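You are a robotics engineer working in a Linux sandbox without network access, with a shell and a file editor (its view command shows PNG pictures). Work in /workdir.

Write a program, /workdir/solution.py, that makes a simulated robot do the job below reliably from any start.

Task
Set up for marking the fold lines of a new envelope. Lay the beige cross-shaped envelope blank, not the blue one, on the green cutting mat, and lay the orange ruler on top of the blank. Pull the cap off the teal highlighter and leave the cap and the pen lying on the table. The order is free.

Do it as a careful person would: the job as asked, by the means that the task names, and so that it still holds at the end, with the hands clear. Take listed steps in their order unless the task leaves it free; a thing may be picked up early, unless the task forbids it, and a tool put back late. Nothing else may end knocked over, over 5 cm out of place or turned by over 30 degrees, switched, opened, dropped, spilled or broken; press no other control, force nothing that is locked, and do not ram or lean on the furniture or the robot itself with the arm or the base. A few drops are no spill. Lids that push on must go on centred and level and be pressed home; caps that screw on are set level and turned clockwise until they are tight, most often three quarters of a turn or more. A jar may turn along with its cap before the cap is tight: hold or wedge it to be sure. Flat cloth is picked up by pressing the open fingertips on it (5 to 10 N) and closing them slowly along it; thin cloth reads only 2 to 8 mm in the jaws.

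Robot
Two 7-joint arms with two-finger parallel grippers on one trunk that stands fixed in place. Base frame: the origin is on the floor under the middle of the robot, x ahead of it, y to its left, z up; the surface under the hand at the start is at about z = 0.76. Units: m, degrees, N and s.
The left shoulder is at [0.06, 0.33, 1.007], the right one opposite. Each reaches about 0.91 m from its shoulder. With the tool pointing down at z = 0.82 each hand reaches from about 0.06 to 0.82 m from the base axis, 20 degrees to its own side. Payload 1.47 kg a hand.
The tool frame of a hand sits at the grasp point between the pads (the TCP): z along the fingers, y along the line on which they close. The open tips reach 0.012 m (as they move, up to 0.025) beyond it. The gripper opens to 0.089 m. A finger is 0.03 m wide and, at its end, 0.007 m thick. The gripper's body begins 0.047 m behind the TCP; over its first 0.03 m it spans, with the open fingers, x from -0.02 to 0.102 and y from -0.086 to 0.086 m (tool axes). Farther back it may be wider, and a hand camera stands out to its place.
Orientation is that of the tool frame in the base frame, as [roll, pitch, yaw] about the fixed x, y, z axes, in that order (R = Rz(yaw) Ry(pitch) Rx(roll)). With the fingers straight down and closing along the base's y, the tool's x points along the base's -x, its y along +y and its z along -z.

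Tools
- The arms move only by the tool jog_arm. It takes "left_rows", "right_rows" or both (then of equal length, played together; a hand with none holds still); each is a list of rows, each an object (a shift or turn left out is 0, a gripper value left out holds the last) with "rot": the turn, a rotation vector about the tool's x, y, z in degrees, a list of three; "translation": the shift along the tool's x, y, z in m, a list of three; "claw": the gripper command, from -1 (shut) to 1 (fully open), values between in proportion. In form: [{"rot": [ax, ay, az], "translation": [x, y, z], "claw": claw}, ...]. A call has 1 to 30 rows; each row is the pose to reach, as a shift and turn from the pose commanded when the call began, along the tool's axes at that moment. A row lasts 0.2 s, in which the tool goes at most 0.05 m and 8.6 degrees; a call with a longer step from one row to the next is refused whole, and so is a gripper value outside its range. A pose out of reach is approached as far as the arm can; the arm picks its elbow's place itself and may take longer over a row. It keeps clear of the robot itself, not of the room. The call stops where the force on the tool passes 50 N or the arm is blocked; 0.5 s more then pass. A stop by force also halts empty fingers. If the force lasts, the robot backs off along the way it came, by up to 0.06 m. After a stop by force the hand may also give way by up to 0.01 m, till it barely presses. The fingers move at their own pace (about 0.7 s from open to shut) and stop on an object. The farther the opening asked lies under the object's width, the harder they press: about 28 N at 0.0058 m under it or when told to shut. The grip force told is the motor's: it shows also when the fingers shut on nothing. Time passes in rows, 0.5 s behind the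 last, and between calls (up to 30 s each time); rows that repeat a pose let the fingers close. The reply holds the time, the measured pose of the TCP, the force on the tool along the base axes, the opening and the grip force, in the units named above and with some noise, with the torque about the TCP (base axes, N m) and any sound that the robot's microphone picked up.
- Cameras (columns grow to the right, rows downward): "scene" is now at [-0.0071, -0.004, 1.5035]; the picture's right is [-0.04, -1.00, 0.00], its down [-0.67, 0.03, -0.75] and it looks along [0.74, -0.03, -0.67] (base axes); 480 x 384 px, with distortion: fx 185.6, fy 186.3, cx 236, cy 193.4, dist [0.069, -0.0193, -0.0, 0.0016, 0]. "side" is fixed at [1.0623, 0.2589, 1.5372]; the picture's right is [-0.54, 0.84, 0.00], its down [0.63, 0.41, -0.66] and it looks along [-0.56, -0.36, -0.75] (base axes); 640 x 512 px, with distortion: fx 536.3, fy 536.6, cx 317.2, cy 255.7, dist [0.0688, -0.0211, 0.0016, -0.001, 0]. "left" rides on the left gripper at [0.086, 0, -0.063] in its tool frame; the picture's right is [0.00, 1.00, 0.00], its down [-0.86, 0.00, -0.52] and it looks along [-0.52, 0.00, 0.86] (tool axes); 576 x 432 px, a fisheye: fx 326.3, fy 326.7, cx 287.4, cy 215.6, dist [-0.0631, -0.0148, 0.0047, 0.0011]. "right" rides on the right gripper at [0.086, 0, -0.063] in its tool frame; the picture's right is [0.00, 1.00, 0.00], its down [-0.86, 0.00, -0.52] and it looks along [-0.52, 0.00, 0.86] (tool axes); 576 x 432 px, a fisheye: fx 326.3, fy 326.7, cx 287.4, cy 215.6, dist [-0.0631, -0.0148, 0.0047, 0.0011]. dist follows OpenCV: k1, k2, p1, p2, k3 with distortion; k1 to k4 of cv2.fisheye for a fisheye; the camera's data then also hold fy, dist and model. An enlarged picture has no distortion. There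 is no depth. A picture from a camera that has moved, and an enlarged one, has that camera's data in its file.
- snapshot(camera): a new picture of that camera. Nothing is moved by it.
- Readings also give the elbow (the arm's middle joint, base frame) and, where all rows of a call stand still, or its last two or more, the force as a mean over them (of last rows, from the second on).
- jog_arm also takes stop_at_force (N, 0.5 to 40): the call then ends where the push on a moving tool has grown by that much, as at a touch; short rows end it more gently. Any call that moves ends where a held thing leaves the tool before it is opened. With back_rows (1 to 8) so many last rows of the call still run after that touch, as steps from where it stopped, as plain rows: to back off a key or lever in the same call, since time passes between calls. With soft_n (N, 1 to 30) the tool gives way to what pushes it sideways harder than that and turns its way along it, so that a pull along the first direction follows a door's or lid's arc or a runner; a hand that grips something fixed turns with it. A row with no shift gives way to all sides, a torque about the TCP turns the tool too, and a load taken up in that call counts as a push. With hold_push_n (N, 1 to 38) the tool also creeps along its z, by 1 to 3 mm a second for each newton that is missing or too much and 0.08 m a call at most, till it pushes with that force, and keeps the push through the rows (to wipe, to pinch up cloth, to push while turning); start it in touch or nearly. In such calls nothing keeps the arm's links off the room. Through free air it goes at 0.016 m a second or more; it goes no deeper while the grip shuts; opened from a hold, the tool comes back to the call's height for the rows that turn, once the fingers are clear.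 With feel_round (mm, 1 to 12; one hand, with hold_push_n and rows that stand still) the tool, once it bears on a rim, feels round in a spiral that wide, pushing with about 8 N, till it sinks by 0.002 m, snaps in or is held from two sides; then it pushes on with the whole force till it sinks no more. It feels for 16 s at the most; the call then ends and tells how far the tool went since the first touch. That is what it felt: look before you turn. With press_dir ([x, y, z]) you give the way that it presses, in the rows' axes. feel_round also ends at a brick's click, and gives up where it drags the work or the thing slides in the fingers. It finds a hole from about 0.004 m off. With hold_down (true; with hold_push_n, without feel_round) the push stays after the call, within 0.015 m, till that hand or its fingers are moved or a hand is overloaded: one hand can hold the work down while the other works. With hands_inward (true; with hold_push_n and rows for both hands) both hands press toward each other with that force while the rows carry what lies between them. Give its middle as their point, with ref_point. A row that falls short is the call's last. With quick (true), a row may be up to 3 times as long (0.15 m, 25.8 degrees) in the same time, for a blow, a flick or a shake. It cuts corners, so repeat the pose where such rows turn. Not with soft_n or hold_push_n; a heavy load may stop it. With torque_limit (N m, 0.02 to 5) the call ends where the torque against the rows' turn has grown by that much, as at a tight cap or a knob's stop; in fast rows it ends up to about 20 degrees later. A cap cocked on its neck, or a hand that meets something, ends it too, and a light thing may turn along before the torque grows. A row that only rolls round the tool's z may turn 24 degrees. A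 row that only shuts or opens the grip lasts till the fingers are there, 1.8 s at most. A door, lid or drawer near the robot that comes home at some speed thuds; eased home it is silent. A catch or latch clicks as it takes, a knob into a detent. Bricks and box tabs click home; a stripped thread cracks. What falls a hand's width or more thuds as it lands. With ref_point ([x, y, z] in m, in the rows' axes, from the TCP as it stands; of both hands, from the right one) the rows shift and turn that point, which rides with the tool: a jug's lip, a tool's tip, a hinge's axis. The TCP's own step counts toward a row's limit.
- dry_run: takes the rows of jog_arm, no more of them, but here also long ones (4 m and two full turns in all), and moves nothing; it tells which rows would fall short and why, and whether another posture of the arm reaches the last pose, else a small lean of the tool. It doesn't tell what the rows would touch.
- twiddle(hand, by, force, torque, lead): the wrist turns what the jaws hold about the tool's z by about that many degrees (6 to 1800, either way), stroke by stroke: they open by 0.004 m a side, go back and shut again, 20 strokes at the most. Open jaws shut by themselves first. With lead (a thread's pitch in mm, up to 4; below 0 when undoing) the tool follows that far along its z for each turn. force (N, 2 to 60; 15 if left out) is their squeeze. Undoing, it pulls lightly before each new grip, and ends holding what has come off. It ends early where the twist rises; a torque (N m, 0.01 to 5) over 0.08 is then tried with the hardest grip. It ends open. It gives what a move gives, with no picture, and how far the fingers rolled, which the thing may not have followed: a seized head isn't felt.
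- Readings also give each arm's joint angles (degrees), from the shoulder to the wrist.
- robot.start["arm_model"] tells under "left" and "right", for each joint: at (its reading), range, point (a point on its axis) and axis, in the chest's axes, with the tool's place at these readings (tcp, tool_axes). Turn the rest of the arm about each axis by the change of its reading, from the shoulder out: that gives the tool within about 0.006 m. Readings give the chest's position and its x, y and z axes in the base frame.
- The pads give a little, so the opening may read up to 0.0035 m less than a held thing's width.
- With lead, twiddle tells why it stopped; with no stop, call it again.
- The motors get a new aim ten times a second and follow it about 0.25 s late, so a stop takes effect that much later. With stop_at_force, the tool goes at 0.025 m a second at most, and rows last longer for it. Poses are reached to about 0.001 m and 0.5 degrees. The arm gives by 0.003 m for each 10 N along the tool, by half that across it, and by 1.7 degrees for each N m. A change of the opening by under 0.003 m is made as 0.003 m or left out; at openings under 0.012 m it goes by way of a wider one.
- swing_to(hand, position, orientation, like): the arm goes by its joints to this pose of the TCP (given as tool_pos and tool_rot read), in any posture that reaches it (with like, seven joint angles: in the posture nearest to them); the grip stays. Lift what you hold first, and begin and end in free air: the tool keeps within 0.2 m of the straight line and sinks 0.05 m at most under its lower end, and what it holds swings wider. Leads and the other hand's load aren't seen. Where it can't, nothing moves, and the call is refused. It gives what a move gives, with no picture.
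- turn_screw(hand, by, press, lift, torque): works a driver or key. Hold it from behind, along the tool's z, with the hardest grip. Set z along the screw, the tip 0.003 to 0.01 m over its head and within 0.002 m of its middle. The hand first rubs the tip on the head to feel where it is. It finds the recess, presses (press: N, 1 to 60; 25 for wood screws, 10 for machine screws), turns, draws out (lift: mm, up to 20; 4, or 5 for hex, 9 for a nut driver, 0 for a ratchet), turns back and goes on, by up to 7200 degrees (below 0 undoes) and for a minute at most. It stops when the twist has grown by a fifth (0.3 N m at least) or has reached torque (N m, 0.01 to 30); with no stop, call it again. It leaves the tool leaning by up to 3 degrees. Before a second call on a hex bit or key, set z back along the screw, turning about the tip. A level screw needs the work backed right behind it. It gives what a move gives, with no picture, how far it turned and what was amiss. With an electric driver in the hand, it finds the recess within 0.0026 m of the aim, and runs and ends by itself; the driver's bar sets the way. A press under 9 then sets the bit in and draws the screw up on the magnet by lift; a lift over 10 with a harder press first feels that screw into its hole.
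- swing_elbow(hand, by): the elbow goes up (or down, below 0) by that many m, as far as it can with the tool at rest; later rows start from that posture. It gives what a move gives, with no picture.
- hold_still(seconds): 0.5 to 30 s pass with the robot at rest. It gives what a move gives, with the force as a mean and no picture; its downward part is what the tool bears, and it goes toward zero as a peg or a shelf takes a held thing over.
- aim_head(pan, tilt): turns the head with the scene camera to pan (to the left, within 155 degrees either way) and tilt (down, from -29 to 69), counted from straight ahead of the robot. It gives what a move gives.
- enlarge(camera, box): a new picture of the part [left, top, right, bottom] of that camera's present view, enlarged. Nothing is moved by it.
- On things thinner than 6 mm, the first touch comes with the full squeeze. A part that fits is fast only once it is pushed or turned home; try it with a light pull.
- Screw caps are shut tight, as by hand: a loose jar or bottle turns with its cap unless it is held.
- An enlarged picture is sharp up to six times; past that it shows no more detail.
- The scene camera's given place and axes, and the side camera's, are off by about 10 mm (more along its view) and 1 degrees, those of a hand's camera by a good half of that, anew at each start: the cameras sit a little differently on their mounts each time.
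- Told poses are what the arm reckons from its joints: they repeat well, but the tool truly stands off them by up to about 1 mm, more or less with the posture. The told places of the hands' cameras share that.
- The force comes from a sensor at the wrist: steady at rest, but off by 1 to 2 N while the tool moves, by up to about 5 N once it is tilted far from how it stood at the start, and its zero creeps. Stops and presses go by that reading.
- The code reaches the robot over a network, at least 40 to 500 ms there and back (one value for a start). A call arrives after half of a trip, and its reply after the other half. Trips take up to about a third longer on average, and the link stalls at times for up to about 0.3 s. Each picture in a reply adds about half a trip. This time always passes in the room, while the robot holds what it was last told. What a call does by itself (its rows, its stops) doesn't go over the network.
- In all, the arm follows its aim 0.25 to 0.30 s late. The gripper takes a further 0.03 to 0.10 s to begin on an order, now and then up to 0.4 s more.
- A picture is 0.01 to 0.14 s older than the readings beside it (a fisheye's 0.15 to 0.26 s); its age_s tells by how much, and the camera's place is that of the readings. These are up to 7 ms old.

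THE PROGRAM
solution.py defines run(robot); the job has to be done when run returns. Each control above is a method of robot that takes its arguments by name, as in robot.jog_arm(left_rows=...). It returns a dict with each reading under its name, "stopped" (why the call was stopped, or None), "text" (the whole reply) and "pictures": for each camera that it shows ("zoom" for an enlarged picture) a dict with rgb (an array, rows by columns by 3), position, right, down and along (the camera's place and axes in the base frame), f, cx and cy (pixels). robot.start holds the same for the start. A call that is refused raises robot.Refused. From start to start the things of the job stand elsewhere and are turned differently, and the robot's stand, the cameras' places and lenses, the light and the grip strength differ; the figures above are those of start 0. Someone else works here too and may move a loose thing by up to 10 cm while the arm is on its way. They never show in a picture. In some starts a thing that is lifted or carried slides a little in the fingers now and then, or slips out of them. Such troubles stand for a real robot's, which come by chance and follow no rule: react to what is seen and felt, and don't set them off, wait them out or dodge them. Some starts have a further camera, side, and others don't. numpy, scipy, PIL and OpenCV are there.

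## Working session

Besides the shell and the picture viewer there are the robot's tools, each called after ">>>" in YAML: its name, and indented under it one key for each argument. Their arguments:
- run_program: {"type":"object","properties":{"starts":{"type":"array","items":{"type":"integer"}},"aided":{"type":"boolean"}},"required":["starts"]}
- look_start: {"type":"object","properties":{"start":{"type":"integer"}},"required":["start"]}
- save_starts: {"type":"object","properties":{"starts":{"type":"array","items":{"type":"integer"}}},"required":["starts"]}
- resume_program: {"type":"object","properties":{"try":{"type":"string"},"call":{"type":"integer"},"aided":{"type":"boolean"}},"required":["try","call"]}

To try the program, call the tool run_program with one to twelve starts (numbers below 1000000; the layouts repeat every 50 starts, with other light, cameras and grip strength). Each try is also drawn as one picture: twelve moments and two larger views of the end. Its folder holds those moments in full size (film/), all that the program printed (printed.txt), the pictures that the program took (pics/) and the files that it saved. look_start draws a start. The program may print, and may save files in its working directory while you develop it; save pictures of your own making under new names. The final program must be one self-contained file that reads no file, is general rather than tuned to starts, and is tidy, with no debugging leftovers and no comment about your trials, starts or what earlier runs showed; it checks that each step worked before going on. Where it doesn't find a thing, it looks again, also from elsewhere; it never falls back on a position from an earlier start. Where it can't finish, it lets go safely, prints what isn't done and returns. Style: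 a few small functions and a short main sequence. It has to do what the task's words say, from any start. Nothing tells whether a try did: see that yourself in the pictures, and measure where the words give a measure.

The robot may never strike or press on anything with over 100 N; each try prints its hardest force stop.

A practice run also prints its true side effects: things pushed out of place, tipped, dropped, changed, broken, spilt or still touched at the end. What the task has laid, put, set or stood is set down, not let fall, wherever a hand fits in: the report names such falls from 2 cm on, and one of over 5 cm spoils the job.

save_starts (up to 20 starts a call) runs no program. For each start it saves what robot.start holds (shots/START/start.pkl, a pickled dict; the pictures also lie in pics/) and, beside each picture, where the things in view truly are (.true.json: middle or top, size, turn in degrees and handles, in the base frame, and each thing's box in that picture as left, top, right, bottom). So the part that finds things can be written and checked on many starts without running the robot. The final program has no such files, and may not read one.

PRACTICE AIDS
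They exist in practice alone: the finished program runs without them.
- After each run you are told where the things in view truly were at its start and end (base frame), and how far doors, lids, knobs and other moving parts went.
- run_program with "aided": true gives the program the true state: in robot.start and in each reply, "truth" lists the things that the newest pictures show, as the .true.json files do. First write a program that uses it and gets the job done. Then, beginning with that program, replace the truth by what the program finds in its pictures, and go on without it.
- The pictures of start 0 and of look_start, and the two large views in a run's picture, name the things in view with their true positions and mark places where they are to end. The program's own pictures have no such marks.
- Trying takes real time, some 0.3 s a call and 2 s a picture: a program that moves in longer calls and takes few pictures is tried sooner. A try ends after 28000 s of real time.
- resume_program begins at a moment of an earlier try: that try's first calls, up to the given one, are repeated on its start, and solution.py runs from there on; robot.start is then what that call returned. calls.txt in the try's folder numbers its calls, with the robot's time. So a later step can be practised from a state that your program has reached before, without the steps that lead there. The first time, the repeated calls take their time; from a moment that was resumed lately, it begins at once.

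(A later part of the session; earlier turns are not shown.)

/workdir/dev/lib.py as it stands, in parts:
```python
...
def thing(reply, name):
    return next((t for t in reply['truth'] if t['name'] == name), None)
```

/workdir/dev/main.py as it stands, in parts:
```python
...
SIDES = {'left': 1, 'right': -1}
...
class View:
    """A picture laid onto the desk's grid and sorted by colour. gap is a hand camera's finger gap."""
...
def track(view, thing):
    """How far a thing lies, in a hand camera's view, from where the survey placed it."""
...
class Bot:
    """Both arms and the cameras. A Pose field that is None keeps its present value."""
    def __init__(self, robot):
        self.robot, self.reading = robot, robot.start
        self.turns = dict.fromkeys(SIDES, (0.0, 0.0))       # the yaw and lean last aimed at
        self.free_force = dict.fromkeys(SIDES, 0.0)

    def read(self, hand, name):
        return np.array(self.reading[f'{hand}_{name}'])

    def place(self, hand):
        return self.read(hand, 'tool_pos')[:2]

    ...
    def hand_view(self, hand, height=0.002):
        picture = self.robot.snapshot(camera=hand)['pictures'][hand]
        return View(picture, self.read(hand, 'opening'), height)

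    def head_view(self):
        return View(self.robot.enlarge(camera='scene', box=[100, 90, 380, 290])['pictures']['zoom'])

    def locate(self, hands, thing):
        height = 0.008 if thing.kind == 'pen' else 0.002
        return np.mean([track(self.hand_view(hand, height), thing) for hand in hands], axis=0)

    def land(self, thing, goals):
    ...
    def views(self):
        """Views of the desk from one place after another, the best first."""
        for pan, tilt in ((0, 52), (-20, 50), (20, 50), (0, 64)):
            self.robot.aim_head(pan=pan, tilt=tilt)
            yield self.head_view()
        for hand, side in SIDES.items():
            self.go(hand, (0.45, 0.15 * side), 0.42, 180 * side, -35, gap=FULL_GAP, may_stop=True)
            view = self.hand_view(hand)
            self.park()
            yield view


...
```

>>> run_program:
  starts: [11,30,32,37,29,22]
  aided: true

```text
start 11: the program ran to its end; ended at 135 s after 82 calls; force stops 0; side effects: none; picture: runs/039_start11/film.png
truly, at the start (base frame, m): envelope blank middle [0.404, 0.267, 0.761], its own corners [[0.275, 0.338, 0.76], [0.257, 0.254, 0.76], [0.542, 0.2, 0.765], [0.557, 0.272, 0.765]], 100% lying open; green mat top [0.4, 0.001, 0.762], turned 0.0 degrees; ruler middle [0.664, -0.032, 0.761], turned -129.0 degrees; highlighter middle [0.37, -0.23, 0.768], turned -89.0 degrees; glue nozzle middle [0.683, -0.34, 0.935], turned to 0.0 degrees (shut 0.0, open 180.0); cutting mat middle [0.4, 0.0, 0.761], turned 0.0 degrees; glue bottle middle [0.683, -0.34, 0.842], turned -90.0 degrees; highlighter cap middle [0.369, -0.183, 0.769], turned 91.0 degrees; finished envelope middle [0.567, -0.441, 0.761], its own corners [[0.455, -0.406, 0.76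], [0.461, -0.492, 0.76], [0.544, -0.48, 0.761], [0.539, -0.406, 0.761]], 52% lying open; long thin paper wedge middle [0.647, 0.169, 0.76], its own corners [[0.603, 0.192, 0.76], [0.599, 0.179, 0.76], [0.694, 0.151, 0.76], [0.693, 0.155, 0.76]], 100% lying open; long wide paper wedge middle [0.66, 0.176, 0.76], its own corners [[0.616, 0.208, 0.761], [0.603, 0.194, 0.76], [0.71, 0.151, 0.761], [0.616, 0.208, 0.761]], 100% lying open; paper scrap middle [0.681, 0.172, 0.76], its own corners [[0.675, 0.176, 0.76], [0.675, 0.176, 0.76], [0.683, 0.167, 0.76], [0.683, 0.178, 0.76]], 100% lying open; paper strip middle [0.681, 0.184, 0.76], its own corners [[0.653, 0.184, 0.76], [0.653, 0.184, 0.76], [0.704, 0.184, 0.76], [0.688, 0.191, 0.76]], 100% lying open; paper strip middle [0.686, 0.216, 0.76], its own corners [[0.666, 0.233, 0.76], [0.693, 0.192, 0.76], [0.708, 0.201, 0.76], [0.677, 0.239, 0.76]], 100% lying open; short paper wedge middle [0.722, 0.185, 0.76], its own corners [[0.704, 0.198, 0.76], [0.692, 0.187, 0.761], [0.746, 0.177, 0.761], [0.704, 0.198, 0.76]], 100% lying open; paper strip middle [0.729, 0.155, 0.76], its own corners [[0.712, 0.16, 0.76], [0.71, 0.151, 0.76], [0.746, 0.152, 0.76], [0.746, 0.157, 0.76]], 100% lying open
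truly, at the end (base frame, m): envelope blank middle [0.398, -0.001, 0.763], its own corners [[0.256, 0.044, 0.763], [0.255, -0.042, 0.763], [0.546, -0.039, 0.763], [0.547, 0.034, 0.763]], 100% lying open; green mat top [0.4, 0.001, 0.762], turned 0.0 degrees; ruler middle [0.405, -0.002, 0.764], turned -180.0 degrees; highlighter middle [0.369, -0.295, 0.768], turned -90.0 degrees; finished envelope middle [0.567, -0.441, 0.761], its own corners [[0.455, -0.406, 0.76], [0.461, -0.492, 0.76], [0.544, -0.48, 0.761], [0.539, -0.406, 0.761]], 52% lying open; invitation card middle [0.57, -0.59, 0.76], its own corners [[0.523, -0.536, 0.76], [0.513, -0.633, 0.76], [0.616, -0.644, 0.76], [0.627, -0.547, 0.76]], 100% lying open; letter middle [0.61, 0.5, 0.76], its own corners [[0.501, 0.543, 0.76], [0.51, 0.438, 0.76], [0.719, 0.457, 0.76], [0.71, 0.561, 0.76]], 100% lying open; glue nozzle middle [0.683, -0.34, 0.935], turned to 0.0 degrees (shut 0.0, open 180.0); right table drawer middle [0.387, -0.37, 0.664], slid to 0.0 (shut 0.0, open 0.31); left table drawer middle [0.387, 0.37, 0.664], slid to 0.0 (shut 0.0, open 0.31); highlighter cap middle [0.369, -0.184, 0.769], turned 90.0 degrees; blank paper label middle [0.58, -0.7, 0.76], its own corners [[0.547, -0.712, 0.76], [0.606, -0.723, 0.76], [0.612, -0.688, 0.76], [0.553, -0.678, 0.76]], 100% lying open; glue bottle middle [0.683, -0.34, 0.842], turned -90.0 degrees
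truly, parts that move: glue nozzle turns from 0 (shut) to 180 (open) degrees: 0 at the start, 0 to 0 on the way, 0 at the end; left table drawer slides from 0 (shut) to 310 (open) mm: 0 at the start, 0 to 0 on the way, 0 at the end; right table drawer slides from 0 (shut) to 310 (open) mm: 0 at the start, 0 to 0 on the way, 0 at the end

t8 m374,21,0 b383,289,-11 r635,-9,52 p348,-206,90
 m[32, -22]e[6, -2]  land {'l': ([-15, 23], 79, 0)} b[28, -28]e[7, -6] b[26, -28]e[4, -5]
t38 m375,20,0 b346,156,0 r635,-9,52 p348,-206,90
  land {'l': ([-18, -70], 90, 0)} b[28, -26]e[6, -5] b[26, -26]e[3, -4]
t57 m375,21,0 b377,18,0 r635,-9,52 p348,-206,90
  land {'r': ([0, 0], -128, -40)} r[32, -18]e[3, 5] r[30, -22]e[1, 1] pinch 12s 7.6 b[34, -22]e[13, -2]
t106 m375,21,0 b376,20,0 r383,17,1 p348,-206,90
  land {'l': ([0, 49], 270, 20), 'r': ([0, -49], -270, 20)} p[20, -8]e[-2, 8] p[20, -20]e[-2, -4]
t133 m374,21,0 b376,20,0 r383,17,1 p346,-295,90 p348,-168,-89
All done.

start 30: the program ran to its end; ended at 141 s after 82 calls; force stops 0; side effects: none; picture: runs/039_start30/film.png
truly, at the start (base frame, m): envelope blank middle [0.454, 0.367, 0.761], its own corners [[0.325, 0.438, 0.76], [0.307, 0.354, 0.76], [0.592, 0.3, 0.765], [0.607, 0.372, 0.765]], 100% lying open; green mat top [0.45, 0.101, 0.762], turned 0.0 degrees; ruler middle [0.683, 0.074, 0.761], turned 52.0 degrees; highlighter middle [0.42, -0.13, 0.768], turned -89.0 degrees; glue nozzle middle [0.733, -0.24, 0.935], turned to 0.0 degrees (shut 0.0, open 180.0); highlighter cap middle [0.419, -0.083, 0.769], turned 91.0 degrees; glue bottle middle [0.733, -0.24, 0.842], turned -90.0 degrees; finished envelope middle [0.617, -0.341, 0.761], its own corners [[0.505, -0.306, 0.76],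 [0.511, -0.392, 0.76], [0.594, -0.38, 0.761], [0.589, -0.306, 0.761]], 52% lying open; cutting mat middle [0.45, 0.1, 0.761], turned 0.0 degrees; right table drawer middle [0.437, -0.27, 0.664], slid to 0.0 (shut 0.0, open 0.31); bone folder middle [0.825, -0.275, 0.763], turned -8.0 degrees; long thin paper wedge middle [0.697, 0.269, 0.76], its own corners [[0.653, 0.292, 0.76], [0.649, 0.279, 0.76], [0.744, 0.251, 0.76], [0.743, 0.255, 0.76]], 100% lying open; invitation card middle [0.62, -0.49, 0.76], its own corners [[0.573, -0.436, 0.76], [0.563, -0.533, 0.76], [0.666, -0.544, 0.76], [0.677, -0.447, 0.76]], 100% lying open; long wide paper wedge middle [0.71, 0.276, 0.76], its own corners [[0.666, 0.308, 0.761], [0.653, 0.294, 0.76], [0.76, 0.251, 0.761], [0.666, 0.308, 0.761]], 100% lying open; pencil middle [0.84, -0.332, 0.764], turned -4.0 degrees; paper scrap middle [0.729, 0.292, 0.76], its own corners [[0.722, 0.296, 0.76], [0.714, 0.287, 0.76], [0.74, 0.293, 0.76], [0.74, 0.293, 0.76]], 100% lying open
truly, at the end (base frame, m): envelope blank middle [0.445, 0.101, 0.763], its own corners [[0.304, 0.147, 0.763], [0.302, 0.061, 0.763], [0.593, 0.061, 0.763], [0.595, 0.135, 0.763]], 100% lying open; green mat top [0.45, 0.101, 0.762], turned 0.0 degrees; ruler middle [0.455, 0.103, 0.764], turned 1.0 degrees; highlighter middle [0.424, -0.195, 0.768], turned -89.0 degrees; left table drawer middle [0.437, 0.47, 0.664], slid to 0.0 (shut 0.0, open 0.31); invitation card middle [0.62, -0.49, 0.76], its own corners [[0.573, -0.436, 0.76], [0.563, -0.533, 0.76], [0.666, -0.544, 0.76], [0.677, -0.447, 0.76]], 100% lying open; finished envelope middle [0.617, -0.341, 0.761], its own corners [[0.505, -0.306, 0.76], [0.511, -0.392, 0.76], [0.594, -0.38, 0.761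], [0.589, -0.306, 0.761]], 52% lying open; blank paper label middle [0.63, -0.6, 0.76], its own corners [[0.597, -0.612, 0.76], [0.656, -0.623, 0.76], [0.662, -0.588, 0.76], [0.603, -0.578, 0.76]], 100% lying open; letter middle [0.66, 0.6, 0.76], its own corners [[0.551, 0.643, 0.76], [0.56, 0.538, 0.76], [0.769, 0.557, 0.76], [0.76, 0.661, 0.76]], 100% lying open; right table drawer middle [0.437, -0.27, 0.664], slid to 0.0 (shut 0.0, open 0.31); glue nozzle middle [0.733, -0.24, 0.935], turned to 0.0 degrees (shut 0.0, open 180.0)
truly, parts that move: glue nozzle turns from 0 (shut) to 180 (open) degrees: 0 at the start, 0 to 0 on the way, 0 at the end; right table drawer slides from 0 (shut) to 310 (open) mm: 0 at the start, 0 to 0 on the way, 0 at the end; left table drawer slides from 0 (shut) to 310 (open) mm: 0 at the start, 0 to 0 on the way, 0 at the end

t12 m471,104,-1 b481,367,-10 r705,79,51 p441,-118,-90
 m[-26, 6]e[-5, 9]  land {'l': ([-17, 23], 80, 0)} b[-26, 0]e[1, 0] b[-26, 2]e[1, 2]
t42 m471,104,-1 b439,239,-2 r705,79,51 p442,-118,90
  land {'l': ([-20, -68], 88, 0)} b[-28, -4]e[-4, -1] b[-28, -6]e[-4, -2]
t64 m471,104,-1 b469,106,-1 r705,79,51 p441,-118,90
  land {'r': ([0, 0], -129, -40)} r[-18, 4]e[4, 9] r[-20, 2]e[2, 7] pinch 10s 4.4 b[-4, -4]e[21, 1]
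t111 m472,104,0 b469,106,-1 r479,106,1 p442,-118,-90
  land {'l': ([0, 47], 270, 20), 'r': ([0, -47], -270, 20)} p[-18, 2]e[4, 5] p[-20, -14]e[2, -11]
t139 m471,105,0 b470,106,-1 r479,107,1 p446,-204,-90 p446,-79,-89
All done.

start 32: the program ran to its end; ended at 146 s after 82 calls; force stops 0; side effects: none; picture: runs/039_start32/film.png
truly, at the start (base frame, m): envelope blank middle [0.454, 0.367, 0.761], its own corners [[0.325, 0.438, 0.76], [0.307, 0.354, 0.76], [0.592, 0.3, 0.765], [0.607, 0.372, 0.765]], 100% lying open; green mat top [0.45, 0.101, 0.762], turned 0.0 degrees; ruler middle [0.702, 0.0, 0.761], turned 124.0 degrees; highlighter middle [0.42, -0.13, 0.768], turned -89.0 degrees; glue nozzle middle [0.733, -0.24, 0.935], turned to 0.0 degrees (shut 0.0, open 180.0); glue bottle middle [0.733, -0.24, 0.842], turned -90.0 degrees; cutting mat middle [0.45, 0.1, 0.761], turned 0.0 degrees; finished envelope middle [0.617, -0.341, 0.761], its own corners [[0.505, -0.306, 0.76], [0.511, -0.392, 0.76], [0.594, -0.38, 0.761], [0.589, -0.306, 0.761]], 52% lying open; long thin paper wedge middle [0.697, 0.269, 0.76], its own corners [[0.653, 0.292, 0.76], [0.649, 0.279, 0.76], [0.744, 0.251, 0.76], [0.743, 0.255, 0.76]], 100% lying open; long wide paper wedge middle [0.71, 0.276, 0.76], its own corners [[0.666, 0.308, 0.761], [0.653, 0.294, 0.76], [0.76, 0.251, 0.761], [0.666, 0.308, 0.761]], 100% lying open; invitation card middle [0.62, -0.49, 0.76], its own corners [[0.573, -0.436, 0.76], [0.563, -0.533, 0.76], [0.666, -0.544, 0.76], [0.677, -0.447, 0.76]], 100% lying open; bone folder middle [0.825, -0.275, 0.763], turned -8.0 degrees; paper scrap middle [0.729, 0.292, 0.76], its own corners [[0.722, 0.296, 0.76], [0.714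, 0.287, 0.76], [0.74, 0.293, 0.76], [0.74, 0.293, 0.76]], 100% lying open; paper strip middle [0.731, 0.284, 0.76], its own corners [[0.703, 0.284, 0.76], [0.703, 0.284, 0.76], [0.754, 0.284, 0.76], [0.738, 0.291, 0.76]], 100% lying open; pencil middle [0.84, -0.332, 0.764], turned -4.0 degrees; paper strip middle [0.736, 0.316, 0.76], its own corners [[0.716, 0.333, 0.76], [0.743, 0.292, 0.76], [0.758, 0.301, 0.76], [0.727, 0.339, 0.76]], 100% lying open
truly, at the end (base frame, m): envelope blank middle [0.446, 0.1, 0.763], its own corners [[0.303, 0.142, 0.763], [0.304, 0.056, 0.763], [0.595, 0.065, 0.763], [0.594, 0.138, 0.763]], 100% lying open; green mat top [0.45, 0.101, 0.762], turned 0.0 degrees; ruler middle [0.456, 0.101, 0.764], turned -178.0 degrees; highlighter middle [0.419, -0.195, 0.768], turned -90.0 degrees; left table drawer middle [0.437, 0.47, 0.664], slid to 0.0 (shut 0.0, open 0.31); invitation card middle [0.62, -0.49, 0.76], its own corners [[0.573, -0.436, 0.76], [0.563, -0.533, 0.76], [0.666, -0.544, 0.76], [0.677, -0.447, 0.76]], 100% lying open; finished envelope middle [0.617, -0.341, 0.761], its own corners [[0.505, -0.306, 0.76], [0.511, -0.392, 0.76], [0.594, -0.38, 0.761], [0.589, -0.306, 0.761]], 52% lying open; blank paper label middle [0.63, -0.6, 0.76], its own corners [[0.597, -0.612, 0.76], [0.656, -0.623, 0.76], [0.662, -0.588, 0.76], [0.603, -0.578, 0.76]], 100% lying open; letter middle [0.66, 0.6, 0.76], its own corners [[0.551, 0.643, 0.76], [0.56, 0.538, 0.76], [0.769, 0.557, 0.76], [0.76, 0.661, 0.76]], 100% lying open; right table drawer middle [0.437, -0.27, 0.664], slid to 0.0 (shut 0.0, open 0.31); glue nozzle middle [0.733, -0.24, 0.935], turned to 0.0 degrees (shut 0.0, open 180.0)
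truly, parts that move: glue nozzle turns from 0 (shut) to 180 (open) degrees: 0 at the start, 0 to 0 on the way, 0 at the end; right table drawer slides from 0 (shut) to 310 (open) mm: 0 at the start, 0 to 0 on the way, 0 at the end; left table drawer slides from 0 (shut) to 310 (open) mm: 0 at the start, 0 to 0 on the way, 0 at the end

t14 m440,105,0 b450,370,-12 r687,6,-57 p413,-119,90
 m[14, -6]e[4, -2]  land {'l': ([-15, 23], 78, 0)} b[12, -12]e[8, -9] b[10, -10]e[5, -7]
t46 m441,105,0 b410,237,0 r687,6,-57 p413,-118,89
  land {'l': ([-18, -68], 90, 0)} b[8, -14]e[2, -9] b[10, -14]e[4, -9]
t67 m440,105,0 b440,105,1 r687,6,-57 p413,-119,90
  land {'l': ([0, 0], 123, -40)} r[24, -14]e[9, -8] r[24, -14]e[9, -8] pinch 10s 5.1 b[28, -4]e[22, 0]
t115 m440,105,0 b440,105,1 r448,106,2 p413,-119,89
  land {'l': ([0, 46], 269, 20), 'r': ([0, -46], -271, 20)} p[6, 12]e[-1, 15] p[6, 0]e[-1, 3]
t144 m441,104,0 b440,105,1 r448,106,2 p411,-204,90 p413,-80,-86
All done.

start 37: the program ran to its end; ended at 141 s after 79 calls; force stops 0; side effects: none; picture: runs/039_start37/film.png
truly, at the start (base frame, m): envelope blank middle [0.454, 0.367, 0.761], its own corners [[0.324, 0.438, 0.76], [0.307, 0.354, 0.76], [0.592, 0.3, 0.765], [0.607, 0.372, 0.765]], 100% lying open; green mat top [0.45, 0.101, 0.762], turned 0.0 degrees; ruler middle [0.715, 0.024, 0.761], turned 124.0 degrees; highlighter middle [0.42, -0.13, 0.768], turned -89.0 degrees; highlighter cap middle [0.419, -0.083, 0.769], turned 91.0 degrees; cutting mat middle [0.45, 0.1, 0.761], turned 0.0 degrees; glue nozzle middle [0.733, -0.24, 0.935], turned to 0.0 degrees (shut 0.0, open 180.0); long thin paper wedge middle [0.697, 0.269, 0.76], its own corners [[0.653, 0.292, 0.76],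 [0.649, 0.279, 0.76], [0.744, 0.251, 0.76], [0.743, 0.255, 0.76]], 100% lying open; long wide paper wedge middle [0.71, 0.276, 0.76], its own corners [[0.666, 0.308, 0.761], [0.653, 0.294, 0.76], [0.76, 0.251, 0.761], [0.666, 0.308, 0.761]], 100% lying open; paper scrap middle [0.729, 0.292, 0.76], its own corners [[0.722, 0.296, 0.76], [0.714, 0.287, 0.76], [0.74, 0.293, 0.76], [0.74, 0.294, 0.76]], 100% lying open; paper strip middle [0.731, 0.284, 0.76], its own corners [[0.703, 0.284, 0.76], [0.703, 0.284, 0.76], [0.754, 0.284, 0.76], [0.738, 0.291, 0.76]], 100% lying open; paper strip middle [0.736, 0.316, 0.76], its own corners [[0.716, 0.333, 0.76], [0.743, 0.292, 0.76], [0.758, 0.301, 0.76], [0.727, 0.339, 0.76]], 100% lying open; glue bottle middle [0.733, -0.24, 0.842], turned -90.0 degrees; right table drawer middle [0.437, -0.27, 0.664], slid to 0.0 (shut 0.0, open 0.31); finished envelope middle [0.618, -0.341, 0.761], its own corners [[0.505, -0.306, 0.76], [0.511, -0.392, 0.76], [0.595, -0.38, 0.761], [0.589, -0.306, 0.761]], 52% lying open; short paper wedge middle [0.772, 0.285, 0.76], its own corners [[0.754, 0.298, 0.76], [0.742, 0.287, 0.761], [0.796, 0.277, 0.761], [0.754, 0.298, 0.76]], 100% lying open
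truly, at the end (base frame, m): envelope blank middle [0.446, 0.095, 0.763], its own corners [[0.304, 0.138, 0.763], [0.304, 0.052, 0.763], [0.595, 0.058, 0.763], [0.595, 0.131, 0.763]], 100% lying open; green mat top [0.45, 0.101, 0.762], turned 0.0 degrees; ruler middle [0.458, 0.099, 0.764], turned -179.0 degrees; highlighter middle [0.426, -0.195, 0.768], turned -90.0 degrees; left table drawer middle [0.437, 0.47, 0.664], slid to 0.0 (shut 0.0, open 0.31); invitation card middle [0.62, -0.49, 0.76], its own corners [[0.573, -0.436, 0.76], [0.563, -0.533, 0.76], [0.667, -0.544, 0.76], [0.677, -0.447, 0.76]], 100% lying open; finished envelope middle [0.618, -0.341, 0.761], its own corners [[0.505, -0.306, 0.76], [0.511, -0.392, 0.76], [0.595, -0.38, 0.761], [0.589, -0.306, 0.761]], 52% lying open; blank paper label middle [0.63, -0.6, 0.76], its own corners [[0.597, -0.612, 0.76], [0.657, -0.622, 0.76], [0.663, -0.588, 0.76], [0.603, -0.578, 0.76]], 100% lying open; letter middle [0.66, 0.6, 0.76], its own corners [[0.551, 0.643, 0.76], [0.56, 0.539, 0.76], [0.769, 0.557, 0.76], [0.76, 0.661, 0.76]], 100% lying open; right table drawer middle [0.437, -0.27, 0.664], slid to 0.0 (shut 0.0, open 0.31); glue nozzle middle [0.733, -0.24, 0.935], turned to 0.0 degrees (shut 0.0, open 180.0)
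truly, parts that move: glue nozzle turns from 0 (shut) to 180 (open) degrees: 0 at the start, 0 to 0 on the way, 0 at the end; right table drawer slides from 0 (shut) to 310 (open) mm: 0 at the start, 0 to 0 on the way, 0 at the end; left table drawer slides from 0 (shut) to 310 (open) mm: 0 at the start, 0 to 0 on the way, 0 at the end

t8 m451,103,0 b463,370,-12 r714,23,-57 p420,-121,90
 m[6, -2]e[7, 0]  land {'l': ([-16, 23], 78, 0)} b[0, -2]e[9, 1] b[0, -4]e[8, -1]
t38 m451,102,0 b423,233,0 r714,23,-57 p420,-120,90
  land {'l': ([-19, -69], 90, 0)} b[0, -4]e[5, 2] b[2, -6]e[7, 0]
t58 m451,104,-1 b451,100,0 r714,23,-57 p420,-120,89
  land {'l': ([0, 0], 123, -40)} r[8, -4]e[7, -5] r[6, -2]e[5, -3] pinch 10s 3.8 b[16, 0]e[21, 4]
t110 m451,104,-1 b450,98,-1 r461,101,0 p420,-121,90
  land {'l': ([0, 50], 270, 20), 'r': ([0, -50], -270, 20)} p[0, -2]e[0, -1] p[12, -8]e[12, -7]
t139 m451,103,0 b450,98,-1 r461,101,0 p424,-209,89 p426,-82,-87
All done.

start 29: the program ran to its end; ended at 127 s after 80 calls; force stops 0; side effects: none; picture: runs/039_start29/film.png
truly, at the start (base frame, m): envelope blank middle [0.504, 0.267, 0.761], its own corners [[0.375, 0.338, 0.76], [0.357, 0.254, 0.76], [0.642, 0.2, 0.765], [0.657, 0.272, 0.765]], 100% lying open; green mat top [0.5, 0.0, 0.762], turned 0.0 degrees; ruler middle [0.807, -0.082, 0.761], turned 7.0 degrees; highlighter middle [0.47, -0.23, 0.768], turned -89.0 degrees; cutting mat middle [0.5, 0.0, 0.761], turned 0.0 degrees; highlighter cap middle [0.469, -0.183, 0.769], turned 91.0 degrees; long thin paper wedge middle [0.747, 0.169, 0.76], its own corners [[0.703, 0.192, 0.76], [0.699, 0.179, 0.76], [0.794, 0.151, 0.76], [0.793, 0.155, 0.76]], 100% lying open; long wide paper wedge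 middle [0.76, 0.176, 0.76], its own corners [[0.716, 0.208, 0.761], [0.703, 0.194, 0.76], [0.81, 0.151, 0.761], [0.716, 0.208, 0.761]], 100% lying open; glue nozzle middle [0.783, -0.34, 0.935], turned to 0.0 degrees (shut 0.0, open 180.0); paper scrap middle [0.781, 0.172, 0.76], its own corners [[0.775, 0.176, 0.76], [0.775, 0.176, 0.76], [0.783, 0.167, 0.76], [0.783, 0.178, 0.76]], 100% lying open; paper scrap middle [0.779, 0.192, 0.76], its own corners [[0.772, 0.196, 0.76], [0.764, 0.187, 0.76], [0.79, 0.193, 0.76], [0.79, 0.193, 0.76]], 100% lying open; paper strip middle [0.781, 0.184, 0.76], its own corners [[0.753, 0.184, 0.76], [0.753, 0.184, 0.76], [0.804, 0.184, 0.76], [0.788, 0.191, 0.76]], 100% lying open; paper strip middle [0.786, 0.216, 0.76], its own corners [[0.766, 0.233, 0.76], [0.793, 0.192, 0.76], [0.808, 0.201, 0.76], [0.777, 0.239, 0.76]], 100% lying open; right table drawer middle [0.487, -0.37, 0.664], slid to 0.0 (shut 0.0, open 0.31); paper scrap middle [0.808, 0.172, 0.76], its own corners [[0.797, 0.174, 0.76], [0.803, 0.166, 0.76], [0.803, 0.166, 0.76], [0.816, 0.174, 0.76]], 100% lying open; left table drawer middle [0.487, 0.37, 0.664], slid to 0.0 (shut 0.0, open 0.31)
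truly, at the end (base frame, m): envelope blank middle [0.497, -0.004, 0.763], its own corners [[0.355, 0.04, 0.763], [0.355, -0.046, 0.763], [0.646, -0.042, 0.763], [0.646, 0.032, 0.763]], 100% lying open; green mat top [0.499, 0.0, 0.762], turned 0.0 degrees; ruler middle [0.497, -0.002, 0.764], turned 1.0 degrees; highlighter middle [0.474, -0.296, 0.768], turned -91.0 degrees; right table drawer middle [0.487, -0.37, 0.664], slid to 0.0 (shut 0.0, open 0.31); left table drawer middle [0.487, 0.37, 0.664], slid to 0.0 (shut 0.0, open 0.31); finished envelope middle [0.667, -0.441, 0.761], its own corners [[0.555, -0.406, 0.76], [0.561, -0.492, 0.76], [0.644, -0.48, 0.761], [0.639, -0.406, 0.761]], 52% lying open; highlighter cap middle [0.474, -0.184, 0.769], turned 90.0 degrees; invitation card middle [0.67, -0.59, 0.76], its own corners [[0.623, -0.536, 0.76], [0.613, -0.633, 0.76], [0.716, -0.644, 0.76], [0.727, -0.547, 0.76]], 100% lying open; letter middle [0.71, 0.5, 0.76], its own corners [[0.601, 0.543, 0.76], [0.61, 0.438, 0.76], [0.819, 0.457, 0.76], [0.81, 0.561, 0.76]], 100% lying open
truly, parts that move: glue nozzle turns from 0 (shut) to 180 (open) degrees: 0 at the start, 0 to 0 on the way, 0 at the end; right table drawer slides from 0 (shut) to 310 (open) mm: 0 at the start, 0 to 0 on the way, 0 at the end; left table drawer slides from 0 (shut) to 310 (open) mm: 0 at the start, 0 to 0 on the way, 0 at the end; ink pad lid turns from 0 (shut) to 125 (open) degrees: -0 at the start, -0 to -0 on the way, -0 at the end

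t7 m493,7,0 b502,279,-11 r810,-77,7 p465,-222,90
 m[6, -14]e[-1, -7]  land {'l': ([-16, 24], 79, 0)} b[4, -22]e[2, -10] b[8, -16]e[5, -4]
t36 m493,7,0 b459,147,-1 r810,-77,7 p465,-222,90
  land {'l': ([-20, -68], 89, 0)} b[8, -20]e[4, -9] b[6, -18]e[2, -7]
t59 m493,7,0 b495,3,0 r810,-77,7 p464,-223,89
  land {'r': ([0, 0], -173, -40)} r[10, 0]e[13, 5] r[2, -2]e[5, 3] pinch 9s 7.1 b[16, -4]e[14, 3]
t98 m493,7,0 b495,2,0 r493,5,0 p465,-222,90
  land {'l': ([0, 51], 270, 20), 'r': ([0, -51], -270, 20)} p[10, 16]e[5, 15] p[8, 0]e[3, -1]
t125 m493,7,0 b495,3,0 r493,5,0 p468,-315,-89 p468,-184,-90
All done.

start 22: the program ran to its end; ended at 168 s after 102 calls; force stops 0; side effects: none; picture: runs/039_start22/film.png
truly, at the start (base frame, m): envelope blank middle [0.454, 0.317, 0.761], its own corners [[0.325, 0.388, 0.76], [0.307, 0.304, 0.76], [0.592, 0.25, 0.765], [0.607, 0.322, 0.765]], 100% lying open; green mat top [0.45, 0.051, 0.762], turned 0.0 degrees; ruler middle [0.715, -0.077, 0.761], turned 72.0 degrees; highlighter middle [0.42, -0.18, 0.768], turned -89.0 degrees; highlighter cap middle [0.419, -0.133, 0.769], turned 91.0 degrees; cutting mat middle [0.45, 0.05, 0.761], turned 0.0 degrees; long thin paper wedge middle [0.697, 0.219, 0.76], its own corners [[0.653, 0.242, 0.76], [0.649, 0.229, 0.76], [0.744, 0.201, 0.76], [0.743, 0.205, 0.76]], 100% lying open; long wide paper wedge middle [0.71, 0.226, 0.76], its own corners [[0.666, 0.258, 0.761], [0.653, 0.244, 0.76], [0.76, 0.201, 0.761], [0.666, 0.258, 0.761]], 100% lying open; glue nozzle middle [0.733, -0.29, 0.935], turned to 0.0 degrees (shut 0.0, open 180.0); paper scrap middle [0.731, 0.222, 0.76], its own corners [[0.725, 0.226, 0.76], [0.725, 0.226, 0.76], [0.733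, 0.217, 0.76], [0.733, 0.228, 0.76]], 100% lying open; paper strip middle [0.731, 0.234, 0.76], its own corners [[0.703, 0.234, 0.76], [0.703, 0.234, 0.76], [0.754, 0.234, 0.76], [0.738, 0.241, 0.76]], 100% lying open; paper strip middle [0.736, 0.266, 0.76], its own corners [[0.716, 0.283, 0.76], [0.743, 0.242, 0.76], [0.758, 0.251, 0.76], [0.727, 0.289, 0.76]], 100% lying open; short paper wedge middle [0.772, 0.235, 0.76], its own corners [[0.754, 0.248, 0.76], [0.742, 0.237, 0.761], [0.796, 0.227, 0.761], [0.754, 0.248, 0.76]], 100% lying open; paper strip middle [0.779, 0.205, 0.76], its own corners [[0.762, 0.21, 0.76], [0.76, 0.201, 0.76], [0.796, 0.202, 0.76], [0.796, 0.207, 0.76]], 100% lying open; chrysanthemum spray middle [0.716, 0.326, 0.782], turned -90.0 degrees; left table drawer middle [0.437, 0.42, 0.664], slid to 0.0 (shut 0.0, open 0.31)
truly, at the end (base frame, m): envelope blank middle [0.445, 0.049, 0.763], its own corners [[0.303, 0.092, 0.763], [0.303, 0.006, 0.763], [0.593, 0.012, 0.763], [0.593, 0.086, 0.763]], 100% lying open; green mat top [0.45, 0.05, 0.762], turned 0.0 degrees; ruler middle [0.467, 0.047, 0.764], turned 0.0 degrees; highlighter middle [0.422, -0.245, 0.768], turned -88.0 degrees; left table drawer middle [0.437, 0.42, 0.664], slid to 0.0 (shut 0.0, open 0.31); invitation card middle [0.62, -0.54, 0.76], its own corners [[0.573, -0.486, 0.76], [0.563, -0.583, 0.76], [0.666, -0.594, 0.76], [0.677, -0.497, 0.76]], 100% lying open; finished envelope middle [0.617, -0.391, 0.761], its own corners [[0.505, -0.356, 0.76], [0.511, -0.442, 0.76], [0.594, -0.43, 0.761], [0.589, -0.356, 0.761]], 52% lying open; right table drawer middle [0.437, -0.32, 0.664], slid to 0.0 (shut 0.0, open 0.31); letter middle [0.66, 0.55, 0.76],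 its own corners [[0.551, 0.593, 0.76], [0.56, 0.488, 0.76], [0.769, 0.507, 0.76], [0.76, 0.611, 0.76]], 100% lying open; blank paper label middle [0.63, -0.65, 0.76], its own corners [[0.597, -0.662, 0.76], [0.656, -0.673, 0.76], [0.662, -0.638, 0.76], [0.603, -0.628, 0.76]], 100% lying open; glue nozzle middle [0.733, -0.29, 0.935], turned to 0.0 degrees (shut 0.0, open 180.0); highlighter cap middle [0.42, -0.133, 0.769], turned 92.0 degrees
truly, parts that move: glue nozzle turns from 0 (shut) to 180 (open) degrees: 0 at the start, 0 to 0 on the way, 0 at the end; left table drawer slides from 0 (shut) to 310 (open) mm: 0 at the start, 0 to 0 on the way, 0 at the end; right table drawer slides from 0 (shut) to 310 (open) mm: 0 at the start, 0 to 0 on the way, 0 at the end; ink pad lid turns from 0 (shut) to 125 (open) degrees: -0 at the start, -0 to -0 on the way, -0 at the end

t9 m452,75,0 b463,340,-11 r711,-48,72 p423,-144,-89
 m[8, -26]e[10, -2]  land {'l': ([-16, 23], 79, 0)} b[0, -30]e[9, -7] b[-2, -28]e[7, -5]
t38 m452,74,0 b427,207,0 r711,-48,72 p423,-144,-88
  land {'l': ([-19, -68], 90, 0)} b[-2, -32]e[5, -8] b[-4, -32]e[3, -7]
t57 m452,75,0 b451,75,1 r711,-48,72 p423,-144,-89
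  land {'r': ([0, 0], -108, -20)} r[6, -28]e[2, 1] r[26, -100]e[7, 9]Setback while laying the ruler on the blank: the ruler has moved

t74 m452,75,0 b451,75,1 r724,-127,71 p423,-145,-89
  land {'r': ([29, 6], -199, -35)} r[18, 8]e[12, 38]
t93 m452,75,0 b451,75,1 r659,-107,75 p423,-145,-89
  land {'r': ([4, 15], -105, -40)} r[8, -24]e[4, 5] r[8, -24]e[4, 5] pinch 10s 6.8 b[22, -28]e[29, -2]
t138 m452,75,0 b449,75,1 r473,73,1 p423,-144,-89
  land {'l': ([-1, 47], 271, 20), 'r': ([1, -47], -269, 20)} p[-2, -16]e[1, 11] p[-4, -28]e[-1, -1]
t167 m452,75,0 b449,75,1 r473,73,1 p425,-233,-88 p423,-108,-87
All done.
```

```bash
cd /workdir; cp dev/main.py dev/main_v4.py; python - <<'E'
s=open('dev/main.py').read()
def rep(a,b):
    global s
    assert s.count(a)==1,(a,s.count(a)); s=s.replace(a,b)
rep('''        self.free_force = dict.fromkeys(SIDES, 0.0)
''','''        self.free_force = dict.fromkeys(SIDES, 0.0)
        self.head_errors = []                               # as measured by the hands' cameras
        self.head_offset = np.zeros(2)                      # the correction used in this round
''')
rep('''        return View(self.robot.enlarge(camera='scene', box=[100, 90, 380, 290])['pictures']['zoom'])

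    def locate(self, hands, thing):
        height = 0.008 if thing.kind == 'pen' else 0.002
        return np.mean([track(self.hand_view(hand, height), thing) for hand in hands], axis=0)
''','''        picture = self.robot.enlarge(camera='scene', box=[100, 90, 380, 290])['pictures']['zoom']
        return View({**picture, 'position': picture['position'] + np.append(self.head_offset, 0)})

    def locate(self, hands, thing):
        """How far the hands' cameras see a thing off its surveyed place."""
        height = 0.008 if thing.kind == 'pen' else 0.002
        shift = np.mean([track(self.hand_view(hand, height), thing) for hand in hands], axis=0)
        self.head_errors.append(self.head_offset + shift)
        return shift
''')
rep('''        """Views of the desk from one place after another, the best first."""
''','''        """Views of the desk from one place after another, the best first."""
        if self.head_errors:
            self.head_offset = np.median(self.head_errors, axis=0)
''')
open('dev/main.py','w').write(s)
E
cat > dev/e14.py <<'E'

_blank_n = [0]
_views = Bot.views
E
cat dev/main.py dev/dbg.py > solution.py
```

```text
(no output)
```

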